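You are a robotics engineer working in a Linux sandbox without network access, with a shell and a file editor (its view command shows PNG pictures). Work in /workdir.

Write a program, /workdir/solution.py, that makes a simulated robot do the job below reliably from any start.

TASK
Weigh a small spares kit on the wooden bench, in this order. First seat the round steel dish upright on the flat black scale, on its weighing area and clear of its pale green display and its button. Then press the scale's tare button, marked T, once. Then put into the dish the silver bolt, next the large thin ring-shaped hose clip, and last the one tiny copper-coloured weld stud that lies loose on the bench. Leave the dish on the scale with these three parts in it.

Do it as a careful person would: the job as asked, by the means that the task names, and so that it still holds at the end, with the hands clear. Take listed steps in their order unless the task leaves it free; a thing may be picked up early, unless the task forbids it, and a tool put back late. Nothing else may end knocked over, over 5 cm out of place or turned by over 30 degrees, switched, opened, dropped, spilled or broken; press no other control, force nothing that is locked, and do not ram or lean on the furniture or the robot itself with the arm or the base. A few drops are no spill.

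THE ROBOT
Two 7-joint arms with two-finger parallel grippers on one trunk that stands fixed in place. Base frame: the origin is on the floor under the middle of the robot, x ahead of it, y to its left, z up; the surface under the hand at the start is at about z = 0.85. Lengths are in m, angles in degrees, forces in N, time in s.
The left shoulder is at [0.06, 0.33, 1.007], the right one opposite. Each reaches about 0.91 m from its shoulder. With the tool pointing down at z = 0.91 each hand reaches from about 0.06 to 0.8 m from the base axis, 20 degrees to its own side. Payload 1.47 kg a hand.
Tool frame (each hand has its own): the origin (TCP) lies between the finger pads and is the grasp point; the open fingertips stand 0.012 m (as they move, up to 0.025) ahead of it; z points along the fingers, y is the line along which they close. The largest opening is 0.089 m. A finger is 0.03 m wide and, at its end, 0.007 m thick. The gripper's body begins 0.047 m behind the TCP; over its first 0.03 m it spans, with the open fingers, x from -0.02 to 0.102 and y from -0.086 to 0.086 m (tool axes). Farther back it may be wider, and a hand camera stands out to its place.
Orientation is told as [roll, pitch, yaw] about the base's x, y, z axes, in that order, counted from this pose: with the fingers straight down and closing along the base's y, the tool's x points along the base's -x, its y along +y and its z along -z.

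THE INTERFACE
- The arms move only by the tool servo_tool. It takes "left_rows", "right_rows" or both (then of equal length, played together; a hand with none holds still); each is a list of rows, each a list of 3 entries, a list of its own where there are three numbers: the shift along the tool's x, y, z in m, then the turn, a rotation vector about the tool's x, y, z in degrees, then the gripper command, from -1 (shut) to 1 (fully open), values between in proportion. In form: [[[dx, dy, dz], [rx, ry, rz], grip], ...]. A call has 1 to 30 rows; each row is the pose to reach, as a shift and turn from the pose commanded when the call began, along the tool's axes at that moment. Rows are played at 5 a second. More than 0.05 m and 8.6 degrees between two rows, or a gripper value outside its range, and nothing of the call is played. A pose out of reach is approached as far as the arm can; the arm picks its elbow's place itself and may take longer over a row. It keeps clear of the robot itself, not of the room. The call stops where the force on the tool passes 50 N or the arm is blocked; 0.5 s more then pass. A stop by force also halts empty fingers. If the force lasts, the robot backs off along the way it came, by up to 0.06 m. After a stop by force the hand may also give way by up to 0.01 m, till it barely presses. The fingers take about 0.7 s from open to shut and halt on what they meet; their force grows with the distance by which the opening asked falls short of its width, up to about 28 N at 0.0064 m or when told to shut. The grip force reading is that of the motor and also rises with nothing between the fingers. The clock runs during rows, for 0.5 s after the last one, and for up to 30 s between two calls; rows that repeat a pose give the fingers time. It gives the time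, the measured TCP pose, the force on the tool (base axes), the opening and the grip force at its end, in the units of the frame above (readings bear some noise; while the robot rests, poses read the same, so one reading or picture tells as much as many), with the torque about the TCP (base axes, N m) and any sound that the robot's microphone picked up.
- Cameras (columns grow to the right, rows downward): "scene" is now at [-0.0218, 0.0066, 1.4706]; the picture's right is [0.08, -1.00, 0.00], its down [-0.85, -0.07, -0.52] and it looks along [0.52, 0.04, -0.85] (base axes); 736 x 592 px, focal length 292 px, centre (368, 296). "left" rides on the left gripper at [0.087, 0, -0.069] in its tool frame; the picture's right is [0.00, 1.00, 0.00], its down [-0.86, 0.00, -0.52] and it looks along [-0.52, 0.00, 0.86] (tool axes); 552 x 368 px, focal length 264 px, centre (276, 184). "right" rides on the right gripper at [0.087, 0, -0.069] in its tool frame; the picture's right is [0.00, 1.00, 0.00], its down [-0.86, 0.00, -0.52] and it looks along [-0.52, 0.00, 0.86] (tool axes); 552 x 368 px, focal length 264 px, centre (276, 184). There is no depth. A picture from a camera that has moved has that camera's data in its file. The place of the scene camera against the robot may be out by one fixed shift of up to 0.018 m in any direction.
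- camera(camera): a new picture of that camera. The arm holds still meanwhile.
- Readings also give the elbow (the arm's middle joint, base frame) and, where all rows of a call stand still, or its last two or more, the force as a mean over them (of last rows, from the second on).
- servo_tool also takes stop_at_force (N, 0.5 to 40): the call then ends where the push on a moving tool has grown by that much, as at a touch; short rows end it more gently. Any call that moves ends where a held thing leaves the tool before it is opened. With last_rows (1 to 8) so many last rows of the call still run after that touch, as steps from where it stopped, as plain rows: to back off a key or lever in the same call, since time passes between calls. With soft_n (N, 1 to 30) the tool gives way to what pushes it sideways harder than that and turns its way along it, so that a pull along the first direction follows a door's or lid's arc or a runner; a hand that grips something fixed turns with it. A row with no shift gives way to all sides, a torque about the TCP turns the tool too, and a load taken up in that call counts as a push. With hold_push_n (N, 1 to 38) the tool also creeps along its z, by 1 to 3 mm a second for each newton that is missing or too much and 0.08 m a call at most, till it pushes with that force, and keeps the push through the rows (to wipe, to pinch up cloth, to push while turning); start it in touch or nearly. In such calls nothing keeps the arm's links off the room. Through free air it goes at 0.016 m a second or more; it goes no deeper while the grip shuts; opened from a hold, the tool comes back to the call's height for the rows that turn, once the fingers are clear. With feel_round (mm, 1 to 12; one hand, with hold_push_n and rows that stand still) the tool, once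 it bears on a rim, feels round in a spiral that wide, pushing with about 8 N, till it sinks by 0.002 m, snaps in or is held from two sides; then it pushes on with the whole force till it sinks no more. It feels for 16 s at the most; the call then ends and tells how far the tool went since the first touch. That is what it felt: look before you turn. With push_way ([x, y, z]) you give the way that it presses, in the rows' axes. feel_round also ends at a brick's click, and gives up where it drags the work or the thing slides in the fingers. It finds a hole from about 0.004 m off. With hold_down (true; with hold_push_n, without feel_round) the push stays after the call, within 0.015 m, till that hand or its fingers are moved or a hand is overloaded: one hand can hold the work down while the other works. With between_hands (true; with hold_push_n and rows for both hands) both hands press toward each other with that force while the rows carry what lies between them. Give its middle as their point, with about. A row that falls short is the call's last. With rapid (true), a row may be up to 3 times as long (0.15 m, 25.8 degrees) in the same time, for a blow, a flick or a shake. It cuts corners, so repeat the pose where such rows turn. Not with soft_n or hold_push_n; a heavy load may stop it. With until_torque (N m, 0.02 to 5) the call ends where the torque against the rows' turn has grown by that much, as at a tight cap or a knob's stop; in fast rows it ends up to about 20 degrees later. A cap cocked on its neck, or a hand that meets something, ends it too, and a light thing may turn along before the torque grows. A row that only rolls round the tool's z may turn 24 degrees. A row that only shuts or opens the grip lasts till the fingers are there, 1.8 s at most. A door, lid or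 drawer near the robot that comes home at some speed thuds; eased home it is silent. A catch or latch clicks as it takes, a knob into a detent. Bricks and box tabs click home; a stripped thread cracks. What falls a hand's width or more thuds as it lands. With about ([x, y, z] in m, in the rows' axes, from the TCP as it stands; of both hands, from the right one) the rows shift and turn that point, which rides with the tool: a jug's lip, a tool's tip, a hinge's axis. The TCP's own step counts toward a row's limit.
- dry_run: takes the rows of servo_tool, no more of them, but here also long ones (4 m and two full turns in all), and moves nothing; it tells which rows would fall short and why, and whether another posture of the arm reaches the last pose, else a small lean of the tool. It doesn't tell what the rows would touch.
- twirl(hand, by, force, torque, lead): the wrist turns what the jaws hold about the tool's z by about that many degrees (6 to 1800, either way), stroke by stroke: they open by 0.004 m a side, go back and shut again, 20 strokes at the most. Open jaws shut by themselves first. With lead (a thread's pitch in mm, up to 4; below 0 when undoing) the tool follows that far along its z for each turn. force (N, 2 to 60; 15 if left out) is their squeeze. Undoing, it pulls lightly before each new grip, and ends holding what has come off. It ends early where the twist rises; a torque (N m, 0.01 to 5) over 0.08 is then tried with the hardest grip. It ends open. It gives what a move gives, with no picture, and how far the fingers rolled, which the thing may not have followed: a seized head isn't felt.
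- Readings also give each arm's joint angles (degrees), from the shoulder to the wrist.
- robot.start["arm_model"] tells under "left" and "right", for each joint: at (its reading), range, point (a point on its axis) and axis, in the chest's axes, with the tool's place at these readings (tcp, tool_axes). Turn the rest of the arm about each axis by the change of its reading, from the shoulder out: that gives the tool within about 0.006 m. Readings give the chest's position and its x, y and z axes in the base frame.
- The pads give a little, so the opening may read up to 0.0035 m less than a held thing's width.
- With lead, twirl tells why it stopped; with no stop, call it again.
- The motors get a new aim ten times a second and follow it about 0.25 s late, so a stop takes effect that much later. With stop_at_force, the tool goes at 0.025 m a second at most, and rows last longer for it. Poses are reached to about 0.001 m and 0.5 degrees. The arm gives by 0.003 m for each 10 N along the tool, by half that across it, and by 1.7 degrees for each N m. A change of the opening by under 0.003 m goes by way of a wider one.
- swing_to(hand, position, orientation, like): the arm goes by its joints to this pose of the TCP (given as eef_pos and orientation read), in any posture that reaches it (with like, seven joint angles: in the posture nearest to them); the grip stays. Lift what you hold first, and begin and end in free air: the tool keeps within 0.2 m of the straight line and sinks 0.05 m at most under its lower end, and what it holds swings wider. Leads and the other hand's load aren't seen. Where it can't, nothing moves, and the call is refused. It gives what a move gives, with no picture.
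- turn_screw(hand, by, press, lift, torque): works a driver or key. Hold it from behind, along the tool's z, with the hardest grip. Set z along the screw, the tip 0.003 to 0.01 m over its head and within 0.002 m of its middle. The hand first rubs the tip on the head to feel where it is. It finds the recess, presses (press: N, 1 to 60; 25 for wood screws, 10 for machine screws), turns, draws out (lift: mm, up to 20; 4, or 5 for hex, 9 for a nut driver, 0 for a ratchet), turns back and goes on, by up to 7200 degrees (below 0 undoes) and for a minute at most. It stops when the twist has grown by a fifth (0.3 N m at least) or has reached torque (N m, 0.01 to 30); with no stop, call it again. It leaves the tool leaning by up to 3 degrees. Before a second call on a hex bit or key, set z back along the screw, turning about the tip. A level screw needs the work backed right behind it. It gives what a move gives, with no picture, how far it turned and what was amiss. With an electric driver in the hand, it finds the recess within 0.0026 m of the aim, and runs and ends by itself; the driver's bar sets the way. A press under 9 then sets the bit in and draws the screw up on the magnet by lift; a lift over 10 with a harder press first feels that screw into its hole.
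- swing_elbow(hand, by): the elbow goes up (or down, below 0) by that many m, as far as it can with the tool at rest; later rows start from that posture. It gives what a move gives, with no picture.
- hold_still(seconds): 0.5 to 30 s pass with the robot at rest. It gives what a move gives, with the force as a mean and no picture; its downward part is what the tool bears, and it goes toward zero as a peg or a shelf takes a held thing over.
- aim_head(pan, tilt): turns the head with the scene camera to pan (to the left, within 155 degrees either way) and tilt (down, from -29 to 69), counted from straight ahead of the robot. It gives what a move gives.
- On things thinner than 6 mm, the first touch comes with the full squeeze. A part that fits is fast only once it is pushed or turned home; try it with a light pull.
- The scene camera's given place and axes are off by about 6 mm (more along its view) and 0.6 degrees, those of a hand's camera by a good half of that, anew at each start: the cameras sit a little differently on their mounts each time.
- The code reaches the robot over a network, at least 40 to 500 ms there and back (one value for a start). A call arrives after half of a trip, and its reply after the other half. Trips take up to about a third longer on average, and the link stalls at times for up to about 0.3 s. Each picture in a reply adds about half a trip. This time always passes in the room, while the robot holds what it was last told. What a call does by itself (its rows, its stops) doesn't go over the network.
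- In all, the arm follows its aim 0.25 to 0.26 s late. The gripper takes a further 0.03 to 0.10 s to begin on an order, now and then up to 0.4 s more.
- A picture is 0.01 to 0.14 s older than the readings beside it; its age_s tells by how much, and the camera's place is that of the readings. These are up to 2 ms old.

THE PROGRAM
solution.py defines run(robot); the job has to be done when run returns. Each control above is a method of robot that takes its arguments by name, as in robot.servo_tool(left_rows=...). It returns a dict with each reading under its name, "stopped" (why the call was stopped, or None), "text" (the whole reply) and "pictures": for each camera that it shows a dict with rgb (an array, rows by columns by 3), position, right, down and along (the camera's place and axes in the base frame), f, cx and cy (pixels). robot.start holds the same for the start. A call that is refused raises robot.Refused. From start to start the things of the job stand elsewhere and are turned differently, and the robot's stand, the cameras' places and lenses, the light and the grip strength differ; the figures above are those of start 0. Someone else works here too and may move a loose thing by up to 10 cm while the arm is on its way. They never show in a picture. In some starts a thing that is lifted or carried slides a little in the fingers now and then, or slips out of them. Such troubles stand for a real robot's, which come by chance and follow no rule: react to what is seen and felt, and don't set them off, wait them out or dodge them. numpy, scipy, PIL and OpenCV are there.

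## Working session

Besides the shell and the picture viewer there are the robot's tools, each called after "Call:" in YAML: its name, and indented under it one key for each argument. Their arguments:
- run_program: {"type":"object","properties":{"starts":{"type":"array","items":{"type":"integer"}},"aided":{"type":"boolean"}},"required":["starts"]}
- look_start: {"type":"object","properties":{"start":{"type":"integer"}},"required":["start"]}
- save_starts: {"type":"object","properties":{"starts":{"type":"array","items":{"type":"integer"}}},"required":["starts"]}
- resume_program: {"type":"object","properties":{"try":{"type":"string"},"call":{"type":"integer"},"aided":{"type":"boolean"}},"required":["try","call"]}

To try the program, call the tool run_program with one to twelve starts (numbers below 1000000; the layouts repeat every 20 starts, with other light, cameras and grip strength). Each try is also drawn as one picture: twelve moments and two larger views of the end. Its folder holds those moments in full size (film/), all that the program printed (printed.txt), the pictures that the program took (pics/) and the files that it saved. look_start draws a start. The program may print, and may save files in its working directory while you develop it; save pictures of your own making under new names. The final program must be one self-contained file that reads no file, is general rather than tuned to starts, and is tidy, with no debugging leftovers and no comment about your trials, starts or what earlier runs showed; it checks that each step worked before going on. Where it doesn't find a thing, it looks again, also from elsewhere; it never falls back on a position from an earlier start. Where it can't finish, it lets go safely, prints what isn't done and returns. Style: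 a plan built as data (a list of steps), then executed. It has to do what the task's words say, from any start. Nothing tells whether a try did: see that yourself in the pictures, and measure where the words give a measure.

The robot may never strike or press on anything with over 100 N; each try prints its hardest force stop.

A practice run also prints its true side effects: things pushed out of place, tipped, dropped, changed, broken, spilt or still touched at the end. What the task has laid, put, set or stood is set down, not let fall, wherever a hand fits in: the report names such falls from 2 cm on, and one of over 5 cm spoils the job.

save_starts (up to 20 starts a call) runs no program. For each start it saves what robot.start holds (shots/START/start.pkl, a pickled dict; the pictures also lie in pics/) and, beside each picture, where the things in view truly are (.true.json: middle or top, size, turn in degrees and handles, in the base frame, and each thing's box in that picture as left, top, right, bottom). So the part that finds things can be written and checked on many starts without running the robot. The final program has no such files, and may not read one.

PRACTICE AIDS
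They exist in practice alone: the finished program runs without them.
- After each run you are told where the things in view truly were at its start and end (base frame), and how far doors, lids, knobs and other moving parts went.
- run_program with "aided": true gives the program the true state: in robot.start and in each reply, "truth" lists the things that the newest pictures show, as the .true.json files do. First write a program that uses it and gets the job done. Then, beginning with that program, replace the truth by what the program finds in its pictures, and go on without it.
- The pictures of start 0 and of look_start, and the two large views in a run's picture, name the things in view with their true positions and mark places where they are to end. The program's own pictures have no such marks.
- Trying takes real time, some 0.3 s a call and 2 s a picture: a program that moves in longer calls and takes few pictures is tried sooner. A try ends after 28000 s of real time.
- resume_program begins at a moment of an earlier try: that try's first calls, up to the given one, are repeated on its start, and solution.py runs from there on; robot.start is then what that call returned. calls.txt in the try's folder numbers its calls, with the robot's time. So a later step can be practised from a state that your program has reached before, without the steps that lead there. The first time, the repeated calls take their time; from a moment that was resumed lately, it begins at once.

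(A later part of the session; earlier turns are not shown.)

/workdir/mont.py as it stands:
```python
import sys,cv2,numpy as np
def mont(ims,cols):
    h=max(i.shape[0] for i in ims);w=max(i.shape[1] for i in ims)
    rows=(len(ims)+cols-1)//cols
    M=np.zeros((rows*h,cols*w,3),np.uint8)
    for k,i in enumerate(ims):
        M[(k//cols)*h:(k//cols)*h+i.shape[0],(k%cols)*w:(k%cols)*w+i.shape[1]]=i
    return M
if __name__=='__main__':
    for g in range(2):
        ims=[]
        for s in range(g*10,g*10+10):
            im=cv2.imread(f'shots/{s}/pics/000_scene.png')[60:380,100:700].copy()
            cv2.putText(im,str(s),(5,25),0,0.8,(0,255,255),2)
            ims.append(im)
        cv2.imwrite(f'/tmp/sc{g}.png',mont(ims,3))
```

View /workdir/runs/004_start0/film.png

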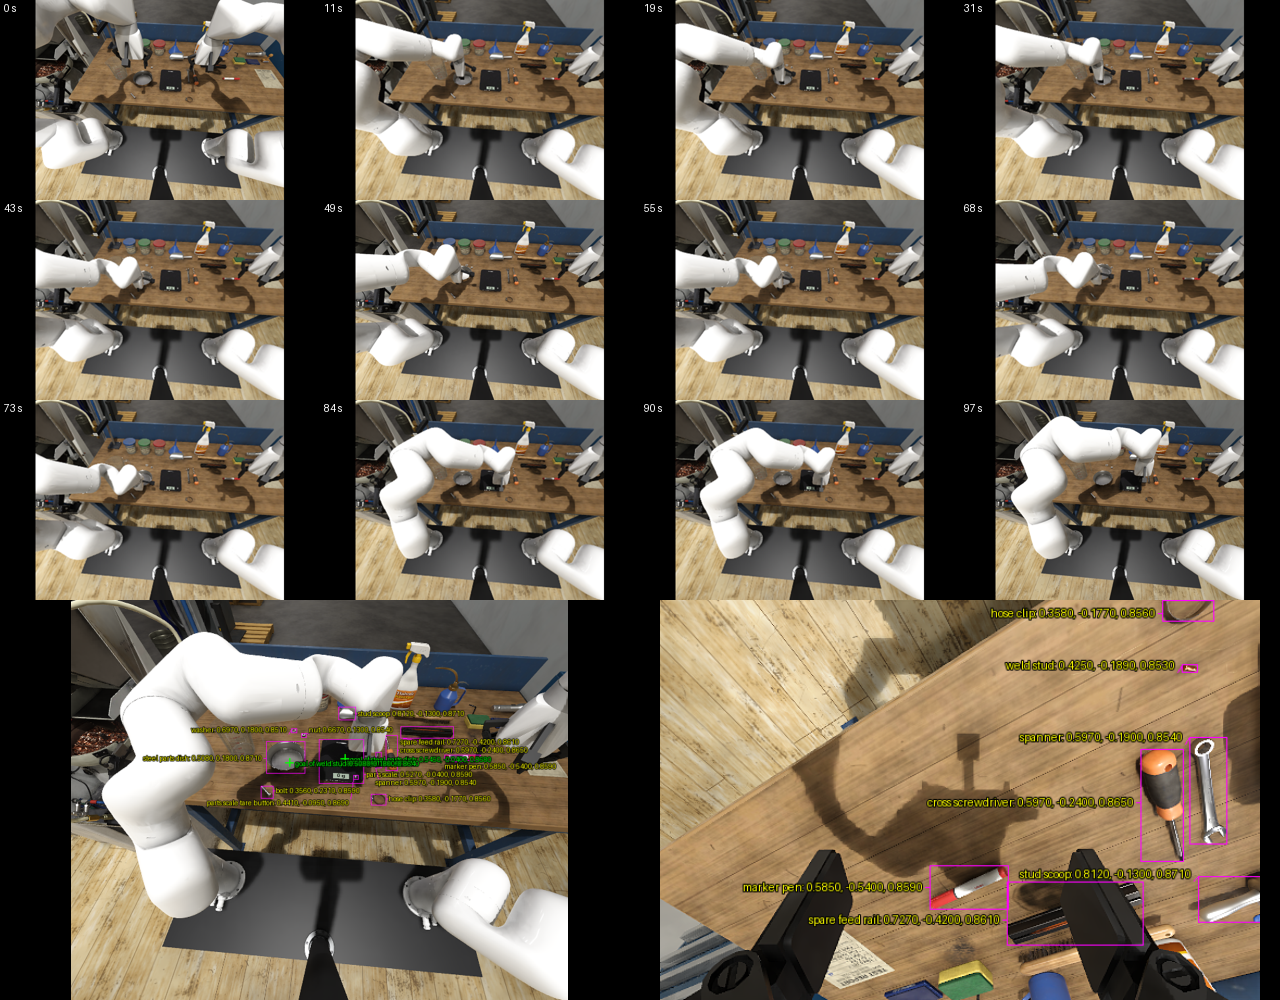

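```bash
cd /workdir; cat > dev/a1.py <<'E'
import numpy as np, cv2, pickle, os, time, json
from scipy.spatial.transform import Rotation

BENCH=0.85
SCALE_TOP=BENCH+0.018
DISH_RIM,DISH_HEIGHT,DISH_FLOOR,DISH_WALL=0.072,0.042,0.014,21.0
FULL=0.089
DOWN=np.diag([-1.,1,-1])
def unit(a): return np.array([np.cos(np.radians(a)),np.sin(np.radians(a))])
def bearing(v): return np.degrees(np.arctan2(v[1],v[0]))
def wrap(a,period=360.): return (a+period/2)%period-period/2
def pose(xy,z,yaw,lean=(0,0)): return np.array([xy[0],xy[1],z,yaw,lean[0],lean[1]],float)
def axes(p):
    return (Rotation.from_rotvec([p[5],-p[4],0],degrees=True)*Rotation.from_euler('z',p[3],degrees=True)).as_matrix()@DOWN
def raised(p,dz): return p+[0,0,dz,0,0,0]
def backed(p,d): return p-np.r_[axes(p)[:,2]*d,0,0,0]
def tips(w): return float(np.interp(w,[0,0.01,0.02,0.04,0.06,0.075,0.089],[0.0243,0.025,0.0254,0.0242,0.0211,0.0172,0.0122]))

class Hand:
    def __init__(s,robot,name):
        s.robot,s.name=robot,name; s.side=1 if name=='left' else -1
        s.shoulder=np.array([0.06,0.33*s.side,1.007]); s.reading=robot.start
        s.aim=np.zeros(6); s.aim=s.measured(); s.opening=FULL
    def get(s,k): return s.reading[f'{s.name}_{k}']
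    def measured(s):
        R=Rotation.from_euler('xyz',s.get('orientation'),degrees=True).as_matrix()@DOWN
        z=R[:,2]; lean=np.degrees(np.arccos(np.clip(-z[2],-1,1)))*unit(bearing(z))
        flat=axes(pose((0,0),0,0,lean)).T@R
        yaw=-bearing(flat[:,0])
        return np.r_[s.get('eef_pos'),s.aim[3]+wrap(yaw-s.aim[3]),lean]
    def heading(s,xy): return bearing(np.asarray(xy)[:2]-s.shoulder[:2])
    def yaw_for(s,xy,yaw,period=180.,offset=115):
        mid=s.heading(xy)+s.side*offset
        return mid+wrap(yaw-mid,period)
    def stretch(s,p):
        return np.linalg.norm(p[:3]-0.247*axes(p)[:,2]-s.shoulder)
    def path(s,goals,step,turn):
        out=[];a=s.aim
        for g in goals:
            d=g-a; n=max(1,int(np.ceil(max(np.linalg.norm(d[:3])/step,(abs(d[3])+np.linalg.norm(d[4:]))/turn))))
            out+=[a+d*k/n for k in range(1,n+1)]; a=g
        return out
    def rows(s,poses):
        R=axes(s.aim); g=float(np.clip(2*s.opening/FULL-1,-1,1))
        return [[(R.T@(p[:3]-s.aim[:3])).tolist(),Rotation.from_matrix(R.T@axes(p)).as_rotvec(degrees=True).tolist(),g] for p in poses]
    def reaches(s,*goals):
        poses=s.path(goals,1.0,45)
        r=s.robot.dry_run(**{s.name+'_rows':s.rows(poses)})
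        if 'every row is in reach' not in r['text']: print('   dry',s.name,r['text'][:230])
        return 'every row is in reach' in r['text']
    def play(s,poses,**kw):
        s.reading=s.robot.servo_tool(**{s.name+'_rows':s.rows(poses)},**kw)
        m=s.measured(); s.aim=poses[-1]
        e=m-s.aim
        if s.reading['stopped'] or np.linalg.norm(e[:3])>0.003 or np.linalg.norm(e[3:])>1: s.aim=m
        return s.reading['stopped']
    def move(s,*goals,step=0.04,opening=None,**kw):
        if opening is not None: s.opening=opening
        poses=s.path(goals,step,8.0)
        for k in range(0,len(poses),16):
            st=s.play(poses[k:k+16],**kw)
            if st: return st
        e=s.measured()-goals[-1]
        if np.linalg.norm(e[:3])>0.004: print('   SHORT',s.name,e.round(4),s.get('joint angles'))
    def grip(s,w):
        s.opening=w; s.play([s.aim]); return s.get('grip_width')
    def look(s):
        return s.robot.camera(camera=s.name)
    def say(s,tag):
        print(tag,s.name,'t',s.reading['t'],s.measured().round(4).tolist(),'F',s.get('wrist_force'),'w',s.get('grip_width'),'gf',s.get('grip_force'),'j',[round(j) for j in s.get('joint angles')])
    def park(s):
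        p=pose((0.30,0.42*s.side),1.13,50*s.side)
        if np.linalg.norm(s.aim[:3]-p[:3])>0.02: s.move(raised(s.aim,max(0,1.06-s.aim[2])),p)

class Spy:
    def __init__(s,robot):
        s.r=robot; s.start=robot.start; s.T={}; s.last=dict(robot.start); s.n=0; s.log=[]; s.tag=''
        s.note(robot.start)
    def note(s,rep):
        for t in rep.get('truth',[]): s.T[t['name']]=t
    def __getattr__(s,k):
        def call(**kw):
            rep=getattr(s.r,k)(**kw); s.n+=1; s.note(rep)
            if k=='camera':
                c=kw['camera']; pic=dict(rep['pictures'][c])
                s.log.append(dict(n=s.n,tag=s.tag,cam=c,pic=pic,truth=rep.get('truth'),known=dict(s.T),width=s.last.get(c+'_grip_width')))
            elif k!='dry_run':
                s.last.update(rep)
                extra=[l for l in rep['text'].split('\n') if not l.startswith(('t:','left_','right_','chest','head','left joints','right joints','taken')) and 'changed by as much as was asked' not in l]
                if extra: print('   TEXT',s.n,rep['t'],[e[:200] for e in extra])
            return rep
        return call

def work(robot):
    L,R=Hand(robot,'left'),Hand(robot,'right'); H=[L,R]; other={L:R,R:L}
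    def true(n):
        t=robot.T[n]; return np.array(t.get('centre',t.get('top'))),t.get('yaw')
    def survey(tag):
        robot.tag=tag
        for h in H:
            other[h].park()
            for xy in [(0.37,0.22*h.side),(0.50,0.06*h.side)]:
                h.move(pose(xy,1.09,h.heading(xy)+28*h.side),opening=FULL); h.look()
    for h in H: h.park()
    robot.aim_head(pan=0,tilt=52); robot.tag='scene'; robot.camera(camera='scene')
    survey('survey')
    # dish
    for attempt in range(3):
        d,_=true('steel parts dish'); pan,_=true('parts scale pan')
        def rim(h,c,base,phi):
            xy=c[:2]+unit(phi)*(DISH_RIM+0.0007)
            return pose(xy,base+DISH_HEIGHT+0.002,h.yaw_for(xy,phi+90),-DISH_WALL*unit(phi))
        c=[]
        for h in H:
            for phi in range(150,251,20):
                a,b=rim(h,d,BENCH,phi),rim(h,pan,SCALE_TOP,phi)
                c.append((max(abs(h.stretch(a)-0.5),abs(h.stretch(b)-0.5))+0.0005*abs(wrap(phi-180-h.heading(d))),h.name,phi,h,a,b))
        for _,_,phi,h,a,b in sorted(c,key=lambda x:x[:3]):
            other[h].park()
            if h.reaches(raised(a,0.12),a,raised(a,0.05),raised(b,0.032),b,raised(b,0.1)): break
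        print('dish',h.name,phi,round(h.stretch(a),3),round(h.stretch(b),3))
        robot.tag='scale'
        v=pan[:2]-[0.03,0]; yaw=h.heading(v)+35*h.side
        vp=pose(v-0.04*unit(yaw),1.03,yaw,10*unit(h.heading(v)) if np.linalg.norm(v-h.shoulder[:2])>0.65 else (0,0))
        h.move(vp,opening=FULL); h.look()
        robot.tag='dish'
        h.move(raised(a,0.12),opening=0.036); h.look()
        d2,_=true('steel parts dish')
        if np.linalg.norm(d2-d)>0.004: print('MOVED dish',d,d2); continue
        h.move(backed(a,0.045)); h.look(); d2,_=true('steel parts dish')
        if np.linalg.norm(d2-d)>0.004: print('MOVED dish late',d,d2); h.move(raised(a,0.12)); continue
        st=h.move(a,step=0.005,stop_at_force=4); h.say('at rim')
        h.grip(0); h.say('shut')
        st=h.move(raised(a,0.05),step=0.01); robot.tag='dish held'; h.look(); h.say('lifted'); print(robot.T['steel parts dish'])
        if not st: st=h.move(raised(b,0.032),step=0.02); h.look(); h.say('carried'); print(robot.T['steel parts dish'])
        if st or h.get('grip_width')<0.001:
            print('LOST dish'); h.grip(0.03); h.move(raised(h.aim,0.1)); robot.tag='lost dish'; h.look(); print(robot.T['steel parts dish']); survey('lost dish'); continue
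        h.move(raised(b,-0.006),step=0.003,stop_at_force=2.5); h.say('set')
        h.grip(0.024); h.move(backed(h.aim,0.04),raised(backed(h.aim,0.04),0.07)); robot.tag='dish seated'; h.look(); print(robot.T['steel parts dish'],pan)
        break
    # tare
    btn,_=true('parts scale tare button')
    h=min(H,key=lambda h:np.linalg.norm(btn-h.shoulder)); other[h].park()
    yaw=h.heading(btn)+35*h.side
    def view_scale(h,tag):
        robot.tag=tag
        pan,_=true('parts scale pan'); v=pan[:2]-[0.04,0]; yaw=h.heading(v)+35*h.side
        h.move(raised(h.aim,max(0,1.0-h.aim[2])),pose(v,1.0,yaw,12*unit(h.heading(v)) if np.linalg.norm(v-h.shoulder[:2])>0.62 else (0,0)),opening=FULL); h.look()
    view_scale(h,'before tare')
    p=pose(btn,0.871+tips(0),yaw)
    h.move(raised(p,0.06),opening=0); robot.tag='button'; h.look()
    h.move(raised(p,0.012))
    down=h.path([raised(p,-0.008)],0.002,8)
    h.play(down+[raised(down[-1],0.01),raised(down[-1],0.03)],stop_at_force=4,last_rows=2); h.say('pressed'); print(h.reading['stopped'],h.reading.get('heard'))
    view_scale(h,'after tare')
    # parts
    for name,w,open_w,spot,turn in [('bolt',0.010,0.036,0.031*unit(0),90),('hose clip',0.042,0.064,0.02*unit(150),0),('weld stud',0.004,0.024,0.032*unit(260),None)]:
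      for attempt in range(4):
        c,yaw=true(name); dish,_=true('steel parts dish')
        if np.linalg.norm(c[:2]-dish[:2])<0.06: print('already in'); break
        axis=yaw+(90 if name=='hose clip' else 0)
        opts=[]
        for h in H:
            a=pose(c,BENCH+tips(open_w),h.yaw_for(c,axis))
            xy=dish[:2]+spot
            for lean in (0,6,12,18,24):
                b=pose(xy,0,h.yaw_for(xy,turn) if turn is not None else h.heading(xy)+60*h.side,lean*unit(h.heading(xy)))
                b[2]=SCALE_TOP+DISH_FLOOR; b=backed(b,tips(w))
                if h.stretch(raised(b,0.06))<0.70: break
            opts.append((lean/100+max(h.stretch(a),h.stretch(b))+0.5*abs(h.stretch(a)-0.5),h.name,h,a,b))
        for _,_,h,a,b in sorted(opts,key=lambda x:x[:2]):
            other[h].park()
            if h.reaches(raised(a,0.1),a,raised(a,0.075),raised(b,0.043),b): break
        print(name,h.name,a.round(3),b.round(3),round(h.stretch(a),3),round(h.stretch(b),3))
        robot.tag=name
        look=raised(a,0.075)+np.r_[0.03*unit(a[3]),0,0,0,0]
        h.move(raised(h.aim,max(0,1.0-h.aim[2])),raised(look,0.05),look,opening=open_w); h.look()
        c2,_=true(name)
        if np.linalg.norm(c2-c)>0.003: print('MOVED',name,c,c2); continue
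        h.move(raised(a,0.025)); 
        h.move(raised(a,-0.006),step=0.003,stop_at_force=3); h.say('touch')
        h.move(raised(h.aim,max(0,tips(w)-tips(open_w))+(0.001 if w>0.005 else 0.0003)))
        h.grip(0); h.say('shut')
        st=h.move(raised(a,0.075),step=0.015); h.say('lifted'); robot.tag=name+' held'; h.look(); print(robot.T[name])
        if not st and h.get('grip_width')>0.001: st=h.move(raised(b,0.043),step=0.025); h.look(); h.say('carried'); print(robot.T[name])
        if st or h.get('grip_width')<0.001:
            print('LOST',name); h.move(raised(h.aim,0.05),opening=FULL); robot.tag='lost '+name; h.look(); survey('lost '+name); print(robot.T[name]); continue
        h.move(raised(b,0.02),raised(b,-0.005),step=0.003,stop_at_force=2.5); h.say('set')
        h.move(raised(h.aim,0.001)); h.grip(h.get('grip_width')+0.01); h.move(backed(h.aim,0.05),step=0.02)
        view_scale(h,'after '+name); print(robot.T[name],robot.T['steel parts dish']['centre'])
        break
    for h in H: h.park()
    robot.tag='scene end'; robot.camera(camera='scene')

def run(robot):
    spy=Spy(robot)
    try: work(spy)
    finally:
        for e in spy.log: e['pic']={k:v for k,v in e['pic'].items() if k!='rgb'}
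        pickle.dump(spy.log,open('log.pkl','wb'))
E
cp dev/a1.py solution.py
```

```text
(no output)
```

Call:
run_program:
  starts: [0,2]
  aided: true

```text
start 0: the program ran to its end; ended at 129 s after 93 calls; force stops 0; side effects: none; picture: runs/005_start0/film.png
truly, at the start (base frame, m): steel parts dish middle [0.507, 0.18, 0.871], turned -90.0 degrees; parts scale pan top [0.545, -0.04, 0.868], turned -90.0 degrees; parts scale tare button middle [0.441, -0.095, 0.869], slid to -0.0 (shut 0.0, open 0.002); bolt middle [0.356, 0.231, 0.859], turned 45.0 degrees; parts dish top [0.507, 0.18, 0.864], turned -90.0 degrees; hose clip middle [0.358, -0.177, 0.856], turned 170.0 degrees; weld stud middle [0.425, -0.189, 0.853], turned -128.0 degrees; cross screwdriver middle [0.597, -0.24, 0.865], turned 2.0 degrees; parts scale middle [0.527, -0.04, 0.859], turned -90.0 degrees; spanner middle [0.597, -0.19, 0.854], turned 0.0 degrees; sample jug middle [0.557, 0.36, 0.922], turned -70.0 degrees; nut middle [0.667, 0.13, 0.854], turned -80.0 degrees; spare feed rail middle [0.727, -0.42, 0.861], turned -90.0 degrees; washer middle [0.697, 0.18, 0.851], turned -90.0 degrees
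truly, at the end (base frame, m): steel parts dish middle [0.545, -0.04, 0.889], turned -90.0 degrees; parts scale pan top [0.545, -0.04, 0.868], turned -90.0 degrees; parts scale tare button middle [0.441, -0.095, 0.869], slid to -0.0 (shut 0.0, open 0.002); bolt middle [0.576, -0.034, 0.891], turned 88.0 degrees; parts dish top [0.545, -0.04, 0.882], turned -90.0 degrees; hose clip middle [0.528, -0.031, 0.888], turned -80.0 degrees; weld stud middle [0.539, -0.072, 0.885], turned -30.0 degrees; sample jug middle [0.557, 0.36, 0.922], turned -70.0 degrees; marker pen middle [0.585, -0.54, 0.859], turned -87.0 degrees; cross screwdriver middle [0.597, -0.24, 0.865], turned 2.0 degrees
truly, parts that move: parts scale tare button slides from 0 (shut) to 2 (open) mm: -0 at the start, -0 to -0 on the way, -0 at the end
   0.       0.   ] [ 0.528 -0.03   0.906  0.     0.     0.   ] 0.353 0.574
touch right t 82.9 [0.3582, -0.1776, 0.87, -99.7999, 0.0815, -0.1156] F [-0.4, 0.0, -0.1] w 0.0644 gf 0.4 j [43, -18, -16, 152, -7, 46, -48]
shut right t 85.4 [0.3585, -0.1776, 0.8754, -99.8, 0.1971, -0.034] F [1.1, 0.2, -0.3] w 0.0421 gf 27.8 j [43, -19, -16, 152, -7, 47, -47]
lifted right t 87.0 [0.358, -0.1773, 0.9447, -99.8, 0.1971, -0.034] F [-0.5, -0.6, 0.0] w 0.0421 gf 27.7 j [42, -26, -14, 145, -7, 60, -47]
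{'name': 'hose clip', 'centre': [0.358, -0.177, 0.925], 'size': [0.042, 0.049, 0.012], 'yaw': 171.0, 'tilt': 1, 'foot_top_z': [0.919, 0.932]}
carried right t 90.3 [0.5279, -0.0304, 0.9492, -0.2, 0.0, 0.0] F [0.3, 0.1, -0.3] w 0.0421 gf 27.3 j [46, 18, -15, 98, 5, 65, -151]
{'name': 'hose clip', 'centre': [0.527, -0.03, 0.93], 'size': [0.042, 0.049, 0.012], 'yaw': -89.0, 'tilt': 1, 'foot_top_z': [0.923, 0.937]}
set right t 94.6 [0.5286, -0.0316, 0.9069, -0.3, 0.0005, 0.1] F [0.3, -0.6, 0.7] w 0.0417 gf 27.0 j [48, 20, -17, 102, 7, 59, -152]
{'name': 'hose clip', 'centre': [0.528, -0.032, 0.888], 'size': [0.042, 0.049, 0.012], 'yaw': -82.0, 'tilt': 0, 'foot_top_z': [0.882, 0.894]} [0.545, -0.04, 0.889]
weld stud right [   0.425   -0.189    0.875 -128.       0.       0.   ] [  0.539  -0.072   0.907 -31.669   0.      0.   ] 0.408 0.564
touch right t 108.7 [0.4247, -0.1883, 0.8753, -127.5998, 0.0428, 0.2195] F [-0.2, 0.2, 1.3] w 0.0246 gf 0.0 j [39, -8, -17, 141, -3, 46, -29]
shut right t 110.7 [0.4247, -0.1884, 0.8753, -127.6998, 0.0432, 0.2194] F [0.0, -0.6, 1.5] w 0.0058 gf 26.7 j [39, -8, -17, 141, -3, 46, -29]
lifted right t 112.3 [0.4237, -0.1888, 0.9494, -128.1, -0.0617, -0.0787] F [0.0, 0.7, 0.2] w 0.0058 gf 26.6 j [38, -14, -16, 134, -5, 60, -27]
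{'name': 'weld stud', 'centre': [0.424, -0.189, 0.927], 'size': [0.013, 0.006, 0.006], 'yaw': -126.0, 'tilt': 5, 'foot_top_z': [0.924, 0.931]}
carried right t 115.7 [0.5396, -0.0705, 0.9482, -31.9003, 0.0641, -0.2755] F [-0.5, 0.2, -0.3] w 0.0058 gf 26.9 j [39, 16, -11, 101, 3, 64, -122]
{'name': 'weld stud', 'centre': [0.54, -0.071, 0.926], 'size': [0.013, 0.006, 0.006], 'yaw': -30.0, 'tilt': 5, 'foot_top_z': [0.922, 0.929]}
set right t 119.8 [0.5401, -0.072, 0.907, -31.6002, -0.0196, -0.2227] F [-0.5, -0.4, 0.7] w 0.0058 gf 27.3 j [41, 18, -14, 105, 5, 58, -123]
{'name': 'weld stud', 'centre': [0.539, -0.072, 0.885], 'size': [0.013, 0.006, 0.006], 'yaw': -30.0, 'tilt': 4, 'foot_top_z': [0.881, 0.888]} [0.545, -0.04, 0.889]

start 2: the program ran to its end; ended at 199 s after 121 calls; force stops 0; side effects: none; picture: runs/005_start2/film.png
truly, at the start (base frame, m): steel parts dish middle [0.68, 0.243, 0.871], turned -90.0 degrees; parts scale pan top [0.718, 0.023, 0.868], turned -90.0 degrees; parts scale tare button middle [0.614, -0.032, 0.869], slid to -0.0 (shut 0.0, open 0.002); bolt middle [0.426, 0.32, 0.859], turned 117.0 degrees; parts dish top [0.68, 0.243, 0.864], turned -90.0 degrees; hose clip middle [0.412, 0.145, 0.856], turned -49.0 degrees; sample jug middle [0.73, 0.423, 0.922], turned -70.0 degrees; parts scale middle [0.7, 0.023, 0.859], turned -90.0 degrees
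truly, at the end (base frame, m): steel parts dish middle [0.719, 0.023, 0.889], turned -92.0 degrees; parts scale pan top [0.718, 0.023, 0.868], turned -90.0 degrees; parts scale tare button middle [0.614, -0.032, 0.869], slid to -0.0 (shut 0.0, open 0.002); bolt middle [0.75, 0.023, 0.891], turned 90.0 degrees; parts dish top [0.719, 0.023, 0.882], turned -92.0 degrees; hose clip middle [0.701, 0.033, 0.888], turned 88.0 degrees; marker pen middle [0.635, -0.54, 0.859], turned -87.0 degrees
truly, parts that move: parts scale tare button slides from 0 (shut) to 2 (open) mm: -0 at the start, -0 to -0 on the way, -0 at the end
0e-02  9.050e-01  1.800e+02  1.089e+01 -5.040e+00] 0.416 0.666
touch left t 139.4 [0.388, 0.0979, 0.8704, 49.0997, -0.2821, -0.0202] F [-0.4, 0.3, 1.5] w 0.0641 gf 0.0 j [37, -5, -2, 139, 0, 46, -96]
shut left t 142.2 [0.3885, 0.0977, 0.8756, 49.0995, -0.3476, -0.0958] F [0.0, -0.3, 0.2] w 0.0418 gf 23.7 j [37, -5, -2, 139, 0, 46, -96]
lifted left t 143.9 [0.3857, 0.0986, 0.9443, 49.0997, 0.2922, -0.1208] F [0.2, 0.2, -0.3] w 0.0418 gf 23.8 j [37, -12, -2, 134, 0, 58, -95]
{'name': 'hose clip', 'centre': [0.385, 0.098, 0.925], 'size': [0.042, 0.049, 0.012], 'yaw': -42.0, 'tilt': 2, 'foot_top_z': [0.918, 0.932]}
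carried left t 149.4 [0.6967, 0.0346, 0.9484, 179.9944, 11.1146, -5.1358] F [-0.5, -0.4, 0.3] w 0.0418 gf 23.8 j [32, 40, -12, 68, 9, 61, 21]
{'name': 'hose clip', 'centre': [0.701, 0.033, 0.929], 'size': [0.042, 0.049, 0.012], 'yaw': 88.0, 'tilt': 11, 'foot_top_z': [0.917, 0.941]}
set left t 153.6 [0.6969, 0.0356, 0.9108, 179.9131, 10.9066, -5.0548] F [0.4, 0.5, 0.3] w 0.0418 gf 23.8 j [32, 41, -11, 72, 9, 56, 20]
{'name': 'hose clip', 'centre': [0.701, 0.033, 0.888], 'size': [0.042, 0.049, 0.012], 'yaw': 88.0, 'tilt': 0, 'foot_top_z': [0.882, 0.894]} [0.719, 0.023, 0.889]
weld stud right [  0.554  -0.155   0.875 -83.      0.      0.   ] [ 7.0700e-01 -1.2000e-02  9.0500e-01 -3.3803e+01  1.6151e+01  7.9460e+00] 0.537 0.658
touch right t 176.5 [0.5528, -0.1541, 0.8754, -83.2, -0.0118, 0.0993] F [-0.7, 0.9, 0.9] w 0.0235 gf 0.6 j [26, 16, -7, 113, 2, 52, -79]
shut right t 178.6 [0.5528, -0.154, 0.8755, -83.1997, -0.2223, 0.1749] F [-0.1, -0.3, -0.6] w 0.006 gf 23.1 j [26, 16, -7, 112, 3, 52, -79]
lifted right t 180.3 [0.5533, -0.1546, 0.9498, -83.1997, -0.2223, 0.1749] F [-0.4, 0.5, -1.2] w 0.006 gf 23.0 j [26, 11, -6, 106, 2, 63, -78]
{'name': 'weld stud', 'centre': [0.553, -0.156, 0.928], 'size': [0.013, 0.006, 0.006], 'yaw': 96.0, 'tilt': 21, 'foot_top_z': [0.924, 0.933]}
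carried right t 183.3 [0.7057, -0.0121, 0.9473, -34.0351, 15.7667, 7.7935] F [0.1, -0.1, -0.8] w 0.006 gf 22.8 j [24, 39, 3, 71, -3, 52, -118]
{'name': 'weld stud', 'centre': [0.713, -0.01, 0.928], 'size': [0.013, 0.006, 0.006], 'yaw': 146.0, 'tilt': 6, 'foot_top_z': [0.924, 0.931]}
set right t 187.4 [0.7059, -0.0122, 0.9097, -34.0351, 15.7667, 7.7935] F [-0.2, -0.9, 0.3] w 0.006 gf 23.1 j [24, 40, 4, 75, -3, 47, -118]
{'name': 'weld stud', 'centre': [0.713, -0.009, 0.885], 'size': [0.013, 0.006, 0.006], 'yaw': 148.0, 'tilt': 4, 'foot_top_z': [0.881, 0.888]} [0.719, 0.023, 0.889]
```

```bash
cd /workdir; head -24 runs/005_start0/printed.txt | cut -c1-250; echo; head -40 runs/005_start2/printed.txt | cut -c1-250
```

```text
   SHORT left [-0.0011  0.0021 -0.0038 -0.      0.0766 -0.0643] [26.8, -49.1, -25.4, 124.4, -19.2, 101.1, -124.4]
dish right 250 0.544 0.472
at rim right t 25.3 [0.4817, 0.1114, 0.8943, -19.9369, 6.9343, 19.7171] F [0.8, 0.2, -0.2] w 0.0355 gf 0.1 j [74, 23, -33, 109, 37, 37, -141]
shut right t 26.5 [0.4816, 0.1113, 0.8941, -19.9365, 6.8661, 19.5291] F [-0.2, 0.5, -0.4] w 0.0059 gf 27.3 j [74, 24, -33, 109, 36, 37, -141]
lifted right t 28.3 [0.4813, 0.111, 0.9439, -20.0184, 7.0585, 19.6723] F [0.7, 0.4, -2.4] w 0.0059 gf 27.2 j [78, 20, -38, 106, 32, 43, -137]
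{'name': 'steel parts dish', 'centre': [0.507, 0.18, 0.921], 'size': [0.15, 0.146, 0.042], 'yaw': -90.0, 'tilt': 0, 'foot_top_z': [0.899, 0.943]}
carried right t 31.4 [0.5201, -0.1093, 0.9436, -20.0184, 7.0585, 19.6723] F [0.1, -0.2, -3.0] w 0.0059 gf 26.9 j [64, 1, -44, 125, 24, 43, -156]
{'name': 'steel parts dish', 'centre': [0.545, -0.04, 0.921], 'size': [0.15, 0.146, 0.042], 'yaw': -90.0, 'tilt': 0, 'foot_top_z': [0.899, 0.942]}
set right t 34.7 [0.5197, -0.1091, 0.9122, -20.0184, 7.0585, 19.6723] F [0.0, 0.0, -1.7] w 0.0059 gf 27.4 j [63, 5, -43, 127, 30, 40, -161]
{'name': 'steel parts dish', 'centre': [0.545, -0.04, 0.889], 'size': [0.15, 0.146, 0.042], 'yaw': -90.0, 'tilt': 0, 'foot_top_z': [0.868, 0.91]} [ 0.545 -0.04   0.868]
   TEXT 36 45.7 ['a touch in row 10; it went on from row 12', 'heard: click']
pressed right t 45.7 [0.4413, -0.0957, 0.9228, -3.2, 0.0998, -0.0056] F [0.6, -0.4, -0.2] w 0.0001 gf 22.5 j [65, -2, -33, 126, -1, 55, -144]
None click
bolt right [   0.356    0.231    0.874 -135.       0.       0.   ] [ 5.76e-01 -4.00e-02  9.07e-01 -9.00e+01  0.00e+00  0.00e+00] 0.645 0.61
touch right t 57.0 [0.3551, 0.2283, 0.8747, -135.0, 0.0, 0.0] F [0.8, -0.7, 0.8] w 0.0358 gf 0.2 j [86, 41, -34, 80, 24, 65, 4]
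shut right t 59.0 [0.3559, 0.2284, 0.8765, -135.0, 0.0707, 0.0707] F [0.1, 1.3, 1.5] w 0.0096 gf 27.7 j [86, 41, -34, 80, 23, 66, 4]
lifted right t 60.6 [0.3584, 0.2309, 0.9483, -135.0, 0.0707, 0.0707] F [0.8, 0.1, -0.4] w 0.0096 gf 27.5 j [84, 38, -34, 72, 21, 76, 6]
{'name': 'bolt', 'centre': [0.36, 0.232, 0.931], 'size': [0.058, 0.02, 0.017], 'yaw': 44.0, 'tilt': 1, 'foot_top_z': [0.922, 0.939]}
carried right t 64.3 [0.5782, -0.0428, 0.9518, -90.1, 0.3, -0.0005] F [0.1, -0.2, -0.6] w 0.0096 gf 27.9 j [56, 28, -35, 87, 17, 70, -71]
{'name': 'bolt', 'centre': [0.579, -0.041, 0.934], 'size': [0.058, 0.02, 0.017], 'yaw': 89.0, 'tilt': 4, 'foot_top_z': [0.924, 0.944]}
set right t 68.4 [0.5752, -0.0363, 0.9096, -90.0, -0.2, -0.0] F [1.4, 0.1, 0.1] w 0.0096 gf 27.8 j [56, 30, -33, 90, 18, 65, -71]
{'name': 'bolt', 'centre': [0.576, -0.034, 0.891], 'size': [0.058, 0.02, 0.017], 'yaw': 88.0, 'tilt': 0, 'foot_top_z': [0.882, 0.899]} [0.545, -0.04, 0.889]
hose clip right [   0.358   -0.177    0.87  -100.       0.       0.   ] [ 0.528 -0.03   0.906  0.     0.     0.   ] 0.353 0.574
touch right t 82.9 [0.3582, -0.1776, 0.87, -99.7999, 0.0815, -0.1156] F [-0.4, 0.0, -0.1] w 0.0644 gf 0.4 j [43, -18, -16, 152, -7, 46, -48]

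   SHORT right [ 0.0025 -0.0015 -0.0032  0.1     0.0765  0.0644] [26.5, -48.2, -25.3, 123.9, -18.9, 100.7, -124.8]
dish left 170 0.48 0.588
   SHORT left [-0.0004 -0.0034  0.0023  0.1813  0.2259  0.1322] [46.9, 11.6, -38.9, 126.0, 17.4, 24.5, -104.5]
at rim left t 35.9 [0.608, 0.2522, 0.8963, 80.1813, 20.9069, -3.5144] F [-0.3, -0.6, 1.2] w 0.0357 gf 0.1 j [47, 12, -39, 126, 17, 24, -104]
shut left t 37.2 [0.6073, 0.253, 0.8952, 80.2816, 20.6173, -3.4273] F [-0.4, 1.7, -0.2] w 0.0058 gf 22.8 j [47, 12, -39, 126, 17, 25, -104]
lifted left t 39.0 [0.6067, 0.2565, 0.9434, 80.2553, 20.5463, -3.8398] F [-0.6, 1.2, -3.3] w 0.0058 gf 22.9 j [48, 6, -41, 123, 9, 32, -99]
{'name': 'steel parts dish', 'centre': [0.679, 0.244, 0.92], 'size': [0.15, 0.146, 0.042], 'yaw': -92.0, 'tilt': 0, 'foot_top_z': [0.898, 0.941]}
carried left t 42.5 [0.6469, 0.0369, 0.9438, 80.2369, 20.5625, -3.7456] F [0.4, -0.8, -3.4] w 0.0058 gf 23.1 j [56, 27, -34, 96, 13, 41, -80]
{'name': 'steel parts dish', 'centre': [0.719, 0.024, 0.919], 'size': [0.15, 0.146, 0.042], 'yaw': -92.0, 'tilt': 0, 'foot_top_z': [0.898, 0.941]}
set left t 46.1 [0.6465, 0.0357, 0.9132, 80.2556, 20.6449, -3.8567] F [0.1, -0.2, -2.3] w 0.0058 gf 22.6 j [57, 30, -33, 98, 15, 37, -81]
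{'name': 'steel parts dish', 'centre': [0.719, 0.023, 0.889], 'size': [0.15, 0.146, 0.042], 'yaw': -92.0, 'tilt': 0, 'foot_top_z': [0.868, 0.91]} [0.718 0.023 0.868]
   TEXT 38 65.0 ['a touch in row 11; it went on from row 12', 'heard: click']
pressed right t 65.0 [0.6131, -0.0322, 0.9214, -6.9, 0.012, 0.0993] F [-0.1, 0.0, -0.4] w 0.0 gf 19.1 j [41, 35, -18, 78, 11, 69, -151]
None click
bolt left [  0.426   0.32    0.874 117.      0.      0.   ] [ 7.4300e-01  2.6000e-02  9.0600e-01  9.0000e+01  1.6446e+01 -7.3170e+00] 0.384 0.684
touch left t 80.4 [0.4258, 0.3188, 0.8747, 116.9999, 0.0437, 0.1345] F [-0.7, 0.6, 0.6] w 0.0361 gf 0.3 j [43, -16, -41, 146, -14, 47, -50]
shut left t 82.7 [0.4248, 0.3198, 0.8753, 116.9998, 0.1328, 0.1799] F [-0.2, -0.3, -0.2] w 0.0098 gf 24.1 j [42, -16, -41, 146, -15, 47, -50]
lifted left t 84.4 [0.4255, 0.3204, 0.9491, 116.9999, 0.0437, 0.1345] F [0.6, -1.1, -0.1] w 0.0098 gf 24.2 j [41, -24, -36, 139, -16, 62, -48]
{'name': 'bolt', 'centre': [0.426, 0.32, 0.933], 'size': [0.058, 0.02, 0.017], 'yaw': 116.0, 'tilt': 1, 'foot_top_z': [0.924, 0.941]}
carried left t 89.9 [0.7418, 0.0288, 0.949, 89.781, 16.4778, -7.5671] F [0.5, 0.3, -0.9] w 0.0098 gf 24.1 j [37, 48, -24, 59, 22, 58, -76]
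{'name': 'bolt', 'centre': [0.747, 0.026, 0.934], 'size': [0.058, 0.02, 0.017], 'yaw': 88.0, 'tilt': 17, 'foot_top_z': [0.919, 0.948]}
set left t 94.0 [0.742, 0.0263, 0.9103, 89.7876, 16.578, -7.5668] F [-0.4, 0.0, 0.4] w 0.0098 gf 23.7 j [38, 49, -23, 63, 22, 53, -76]
{'name': 'bolt', 'centre': [0.75, 0.023, 0.891], 'size': [0.058, 0.02, 0.017], 'yaw': 90.0, 'tilt': 0, 'foot_top_z': [0.882, 0.899]} [0.719, 0.023, 0.889]
hose clip left [ 0.412  0.145  0.87  41.     0.     0.   ] [ 6.970e-01  3.500e-02  9.050e-01  1.800e+02  1.089e+01 -5.040e+00] 0.413 0.666
touch left t 109.6 [0.4112, 0.1441, 0.8703, 41.0, -0.0656, 0.0755] F [-0.3, -0.4, 0.4] w 0.0641 gf 0.1 j [38, -6, -10, 140, -2, 45, -110]
shut left t 112.1 [0.4114, 0.1446, 0.8749, 41.0, -0.1312, 0.1509] F [-0.3, 0.0, -0.3] w 0.0003 gf 19.4 j [38, -6, -10, 140, -2, 46, -110]
lifted left t 113.9 [0.4126, 0.1452, 0.9459, 41.0, -0.0656, 0.0755] F [0.0, -0.2, 0.7] w 0.0003 gf 19.4 j [38, -12, -10, 134, -2, 59, -109]
{'name': 'hose clip', 'centre': [0.387, 0.098, 0.856], 'size': [0.042, 0.049, 0.012], 'yaw': -41.0, 'tilt': 0, 'foot_top_z': [0.85, 0.862]}
LOST hose clip
{'name': 'hose clip', 'centre': [0.387, 0.098, 0.856], 'size': [0.042, 0.049, 0.012], 'yaw': -41.0, 'tilt': 0, 'foot_top_z': [0.85, 0.862]}
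hose clip left [ 0.387  0.098  0.87  49.     0.     0.   ] [ 6.970e-01  3.500e-02  9.050e-01  1.800e+02  1.089e+01 -5.040e+00] 0.416 0.666
touch left t 139.4 [0.388, 0.0979, 0.8704, 49.0997, -0.2821, -0.0202] F [-0.4, 0.3, 1.5] w 0.0641 gf 0.0 j [37, -5, -2, 139, 0, 46, -96]
shut left t 142.2 [0.3885, 0.0977, 0.8756, 49.0995, -0.3476, -0.0958] F [0.0, -0.3, 0.2] w 0.0418 gf 23.7 j [37, -5, -2, 139, 0, 46, -96]
lifted left t 143.9 [0.3857, 0.0986, 0.9443, 49.0997, 0.2922, -0.1208] F [0.2, 0.2, -0.3] w 0.0418 gf 23.8 j [37, -12, -2, 134, 0, 58, -95]
{'name': 'hose clip', 'centre': [0.385, 0.098, 0.925], 'size': [0.042, 0.049, 0.012], 'yaw': -42.0, 'tilt': 2, 'foot_top_z': [0.918, 0.932]}
carried left t 149.4 [0.6967, 0.0346, 0.9484, 179.9944, 11.1146, -5.1358] F [-0.5, -0.4, 0.3] w 0.0418 gf 23.8 j [32, 40, -12, 68, 9, 61, 21]
{'name': 'hose clip', 'centre': [0.701, 0.033, 0.929], 'size': [0.042, 0.049, 0.012], 'yaw': 88.0, 'tilt': 11, 'foot_top_z': [0.917, 0.941]}
set left t 153.6 [0.6969, 0.0356, 0.9108, 179.9131, 10.9066, -5.0548] F [0.4, 0.5, 0.3] w 0.0418 gf 23.8 j [32, 41, -11, 72, 9, 56, 20]
{'name': 'hose clip', 'centre': [0.701, 0.033, 0.888], 'size': [0.042, 0.049, 0.012], 'yaw': 88.0, 'tilt': 0, 'foot_top_z': [0.882, 0.894]} [0.719, 0.023, 0.889]
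weld stud right [  0.554  -0.155   0.875 -83.      0.      0.   ] [ 7.0700e-01 -1.2000e-02  9.0500e-01 -3.3803e+01  1.6151e+01  7.9460e+00] 0.537 0.658
```

```bash
cd /workdir; cat > show.py <<'E'
import sys,pickle,cv2,numpy as np,glob
from mont import mont
def load(run):
    log=pickle.load(open(f'{run}/log.pkl','rb'))
    for e in log:
        e['file']=f"{run}/pics/{e['n']:03d}_{e['cam']}.png"
    return log
if __name__=='__main__':
    run=sys.argv[1]; a,b=int(sys.argv[2]),int(sys.argv[3]); cols=int(sys.argv[4]) if len(sys.argv)>4 else 3
    ims=[]
    for e in load(run)[a:b]:
        im=cv2.imread(e['file'])
        if e['cam']=='scene': im=im[60:428,92:644].copy()
        cv2.putText(im,f"{e['n']} {e['cam']} {e['tag']}",(5,20),0,0.6,(0,255,255),2); ims.append(im)
    cv2.imwrite('/tmp/h.png',mont(ims,cols))
E
python3 show.py runs/005_start0 1 13; cp /tmp/h.png /tmp/h1.png; python3 show.py runs/005_start0 13 26
```

```text
[ WARN:0@0.031] global loadsave.cpp:275 findDecoder imread_('runs/005_start0/pics/006_left.png'): can't open/read file: check file path/integrity
[ WARN:0@0.032] global loadsave.cpp:275 findDecoder imread_('runs/005_start0/pics/008_left.png'): can't open/read file: check file path/integrity
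[ WARN:0@0.032] global loadsave.cpp:275 findDecoder imread_('runs/005_start0/pics/011_right.png'): can't open/read file: check file path/integrity
[ WARN:0@0.047] global loadsave.cpp:275 findDecoder imread_('runs/005_start0/pics/016_right.png'): can't open/read file: check file path/integrity
[ WARN:0@0.047] global loadsave.cpp:275 findDecoder imread_('runs/005_start0/pics/018_right.png'): can't open/read file: check file path/integrity
[ WARN:0@0.047] global loadsave.cpp:275 findDecoder imread_('runs/005_start0/pics/020_right.png'): can't open/read file: check file path/integrity
[ WARN:0@0.047] global loadsave.cpp:275 findDecoder imread_('runs/005_start0/pics/024_right.png'): can't open/read file: check file path/integrity
[ WARN:0@0.047] global loadsave.cpp:275 findDecoder imread_('runs/005_start0/pics/026_right.png'): can't open/read file: check file path/integrity
[ WARN:0@0.047] global loadsave.cpp:275 findDecoder imread_('runs/005_start0/pics/030_right.png'): can't open/read file: check file path/integrity
[ WARN:0@0.047] global loadsave.cpp:275 findDecoder imread_('runs/005_start0/pics/032_right.png'): can't open/read file: check file path/integrity
[ WARN:0@0.047] global loadsave.cpp:275 findDecoder imread_('runs/005_start0/pics/034_right.png'): can't open/read file: check file path/integrity
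Traceback (most recent call last):
  File "/workdir/show.py", line 15, in <module>
    cv2.imwrite('/tmp/h.png',mont(ims,cols))
                             ~~~~^^^^^^^^^^
  File "/workdir/mont.py", line 3, in mont
    h=max(i.shape[0] for i in ims);w=max(i.shape[1] for i in ims)
  File "/workdir/mont.py", line 3, in <genexpr>
    h=max(i.shape[0] for i in ims);w=max(i.shape[1] for i in ims)
          ^^^^^^^
AttributeError: 'NoneType' object has no attribute 'shape'
[ WARN:0@0.039] global loadsave.cpp:275 findDecoder imread_('runs/005_start0/pics/042_right.png'): can't open/read file: check file path/integrity
[ WARN:0@0.039] global loadsave.cpp:275 findDecoder imread_('runs/005_start0/pics/048_right.png'): can't open/read file: check file path/integrity
[ WARN:0@0.051] global loadsave.cpp:275 findDecoder imread_('runs/005_start0/pics/056_right.png'): can't open/read file: check file path/integrity
[ WARN:0@0.051] global loadsave.cpp:275 findDecoder imread_('runs/005_start0/pics/059_right.png'): can't open/read file: check file path/integrity
[ WARN:0@0.051] global loadsave.cpp:275 findDecoder imread_('runs/005_start0/pics/065_right.png'): can't open/read file: check file path/integrity
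[ WARN:0@0.065] global loadsave.cpp:275 findDecoder imread_('runs/005_start0/pics/073_right.png'): can't open/read file: check file path/integrity
[ WARN:0@0.065] global loadsave.cpp:275 findDecoder imread_('runs/005_start0/pics/077_right.png'): can't open/read file: check file path/integrity
[ WARN:0@0.065] global loadsave.cpp:275 findDecoder imread_('runs/005_start0/pics/083_right.png'): can't open/read file: check file path/integrity
[ WARN:0@0.065] global loadsave.cpp:275 findDecoder imread_('runs/005_start0/pics/085_right.png'): can't open/read file: check file path/integrity
[ WARN:0@0.066] global loadsave.cpp:275 findDecoder imread_('runs/005_start0/pics/091_right.png'): can't open/read file: check file path/integrity
Traceback (most recent call last):
  File "/workdir/show.py", line 15, in <module>
    cv2.imwrite('/tmp/h.png',mont(ims,cols))
                             ~~~~^^^^^^^^^^
  File "/workdir/mont.py", line 3, in mont
    h=max(i.shape[0] for i in ims);w=max(i.shape[1] for i in ims)
  File "/workdir/mont.py", line 3, in <genexpr>
    h=max(i.shape[0] for i in ims);w=max(i.shape[1] for i in ims)
          ^^^^^^^
AttributeError: 'NoneType' object has no attribute 'shape'
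```

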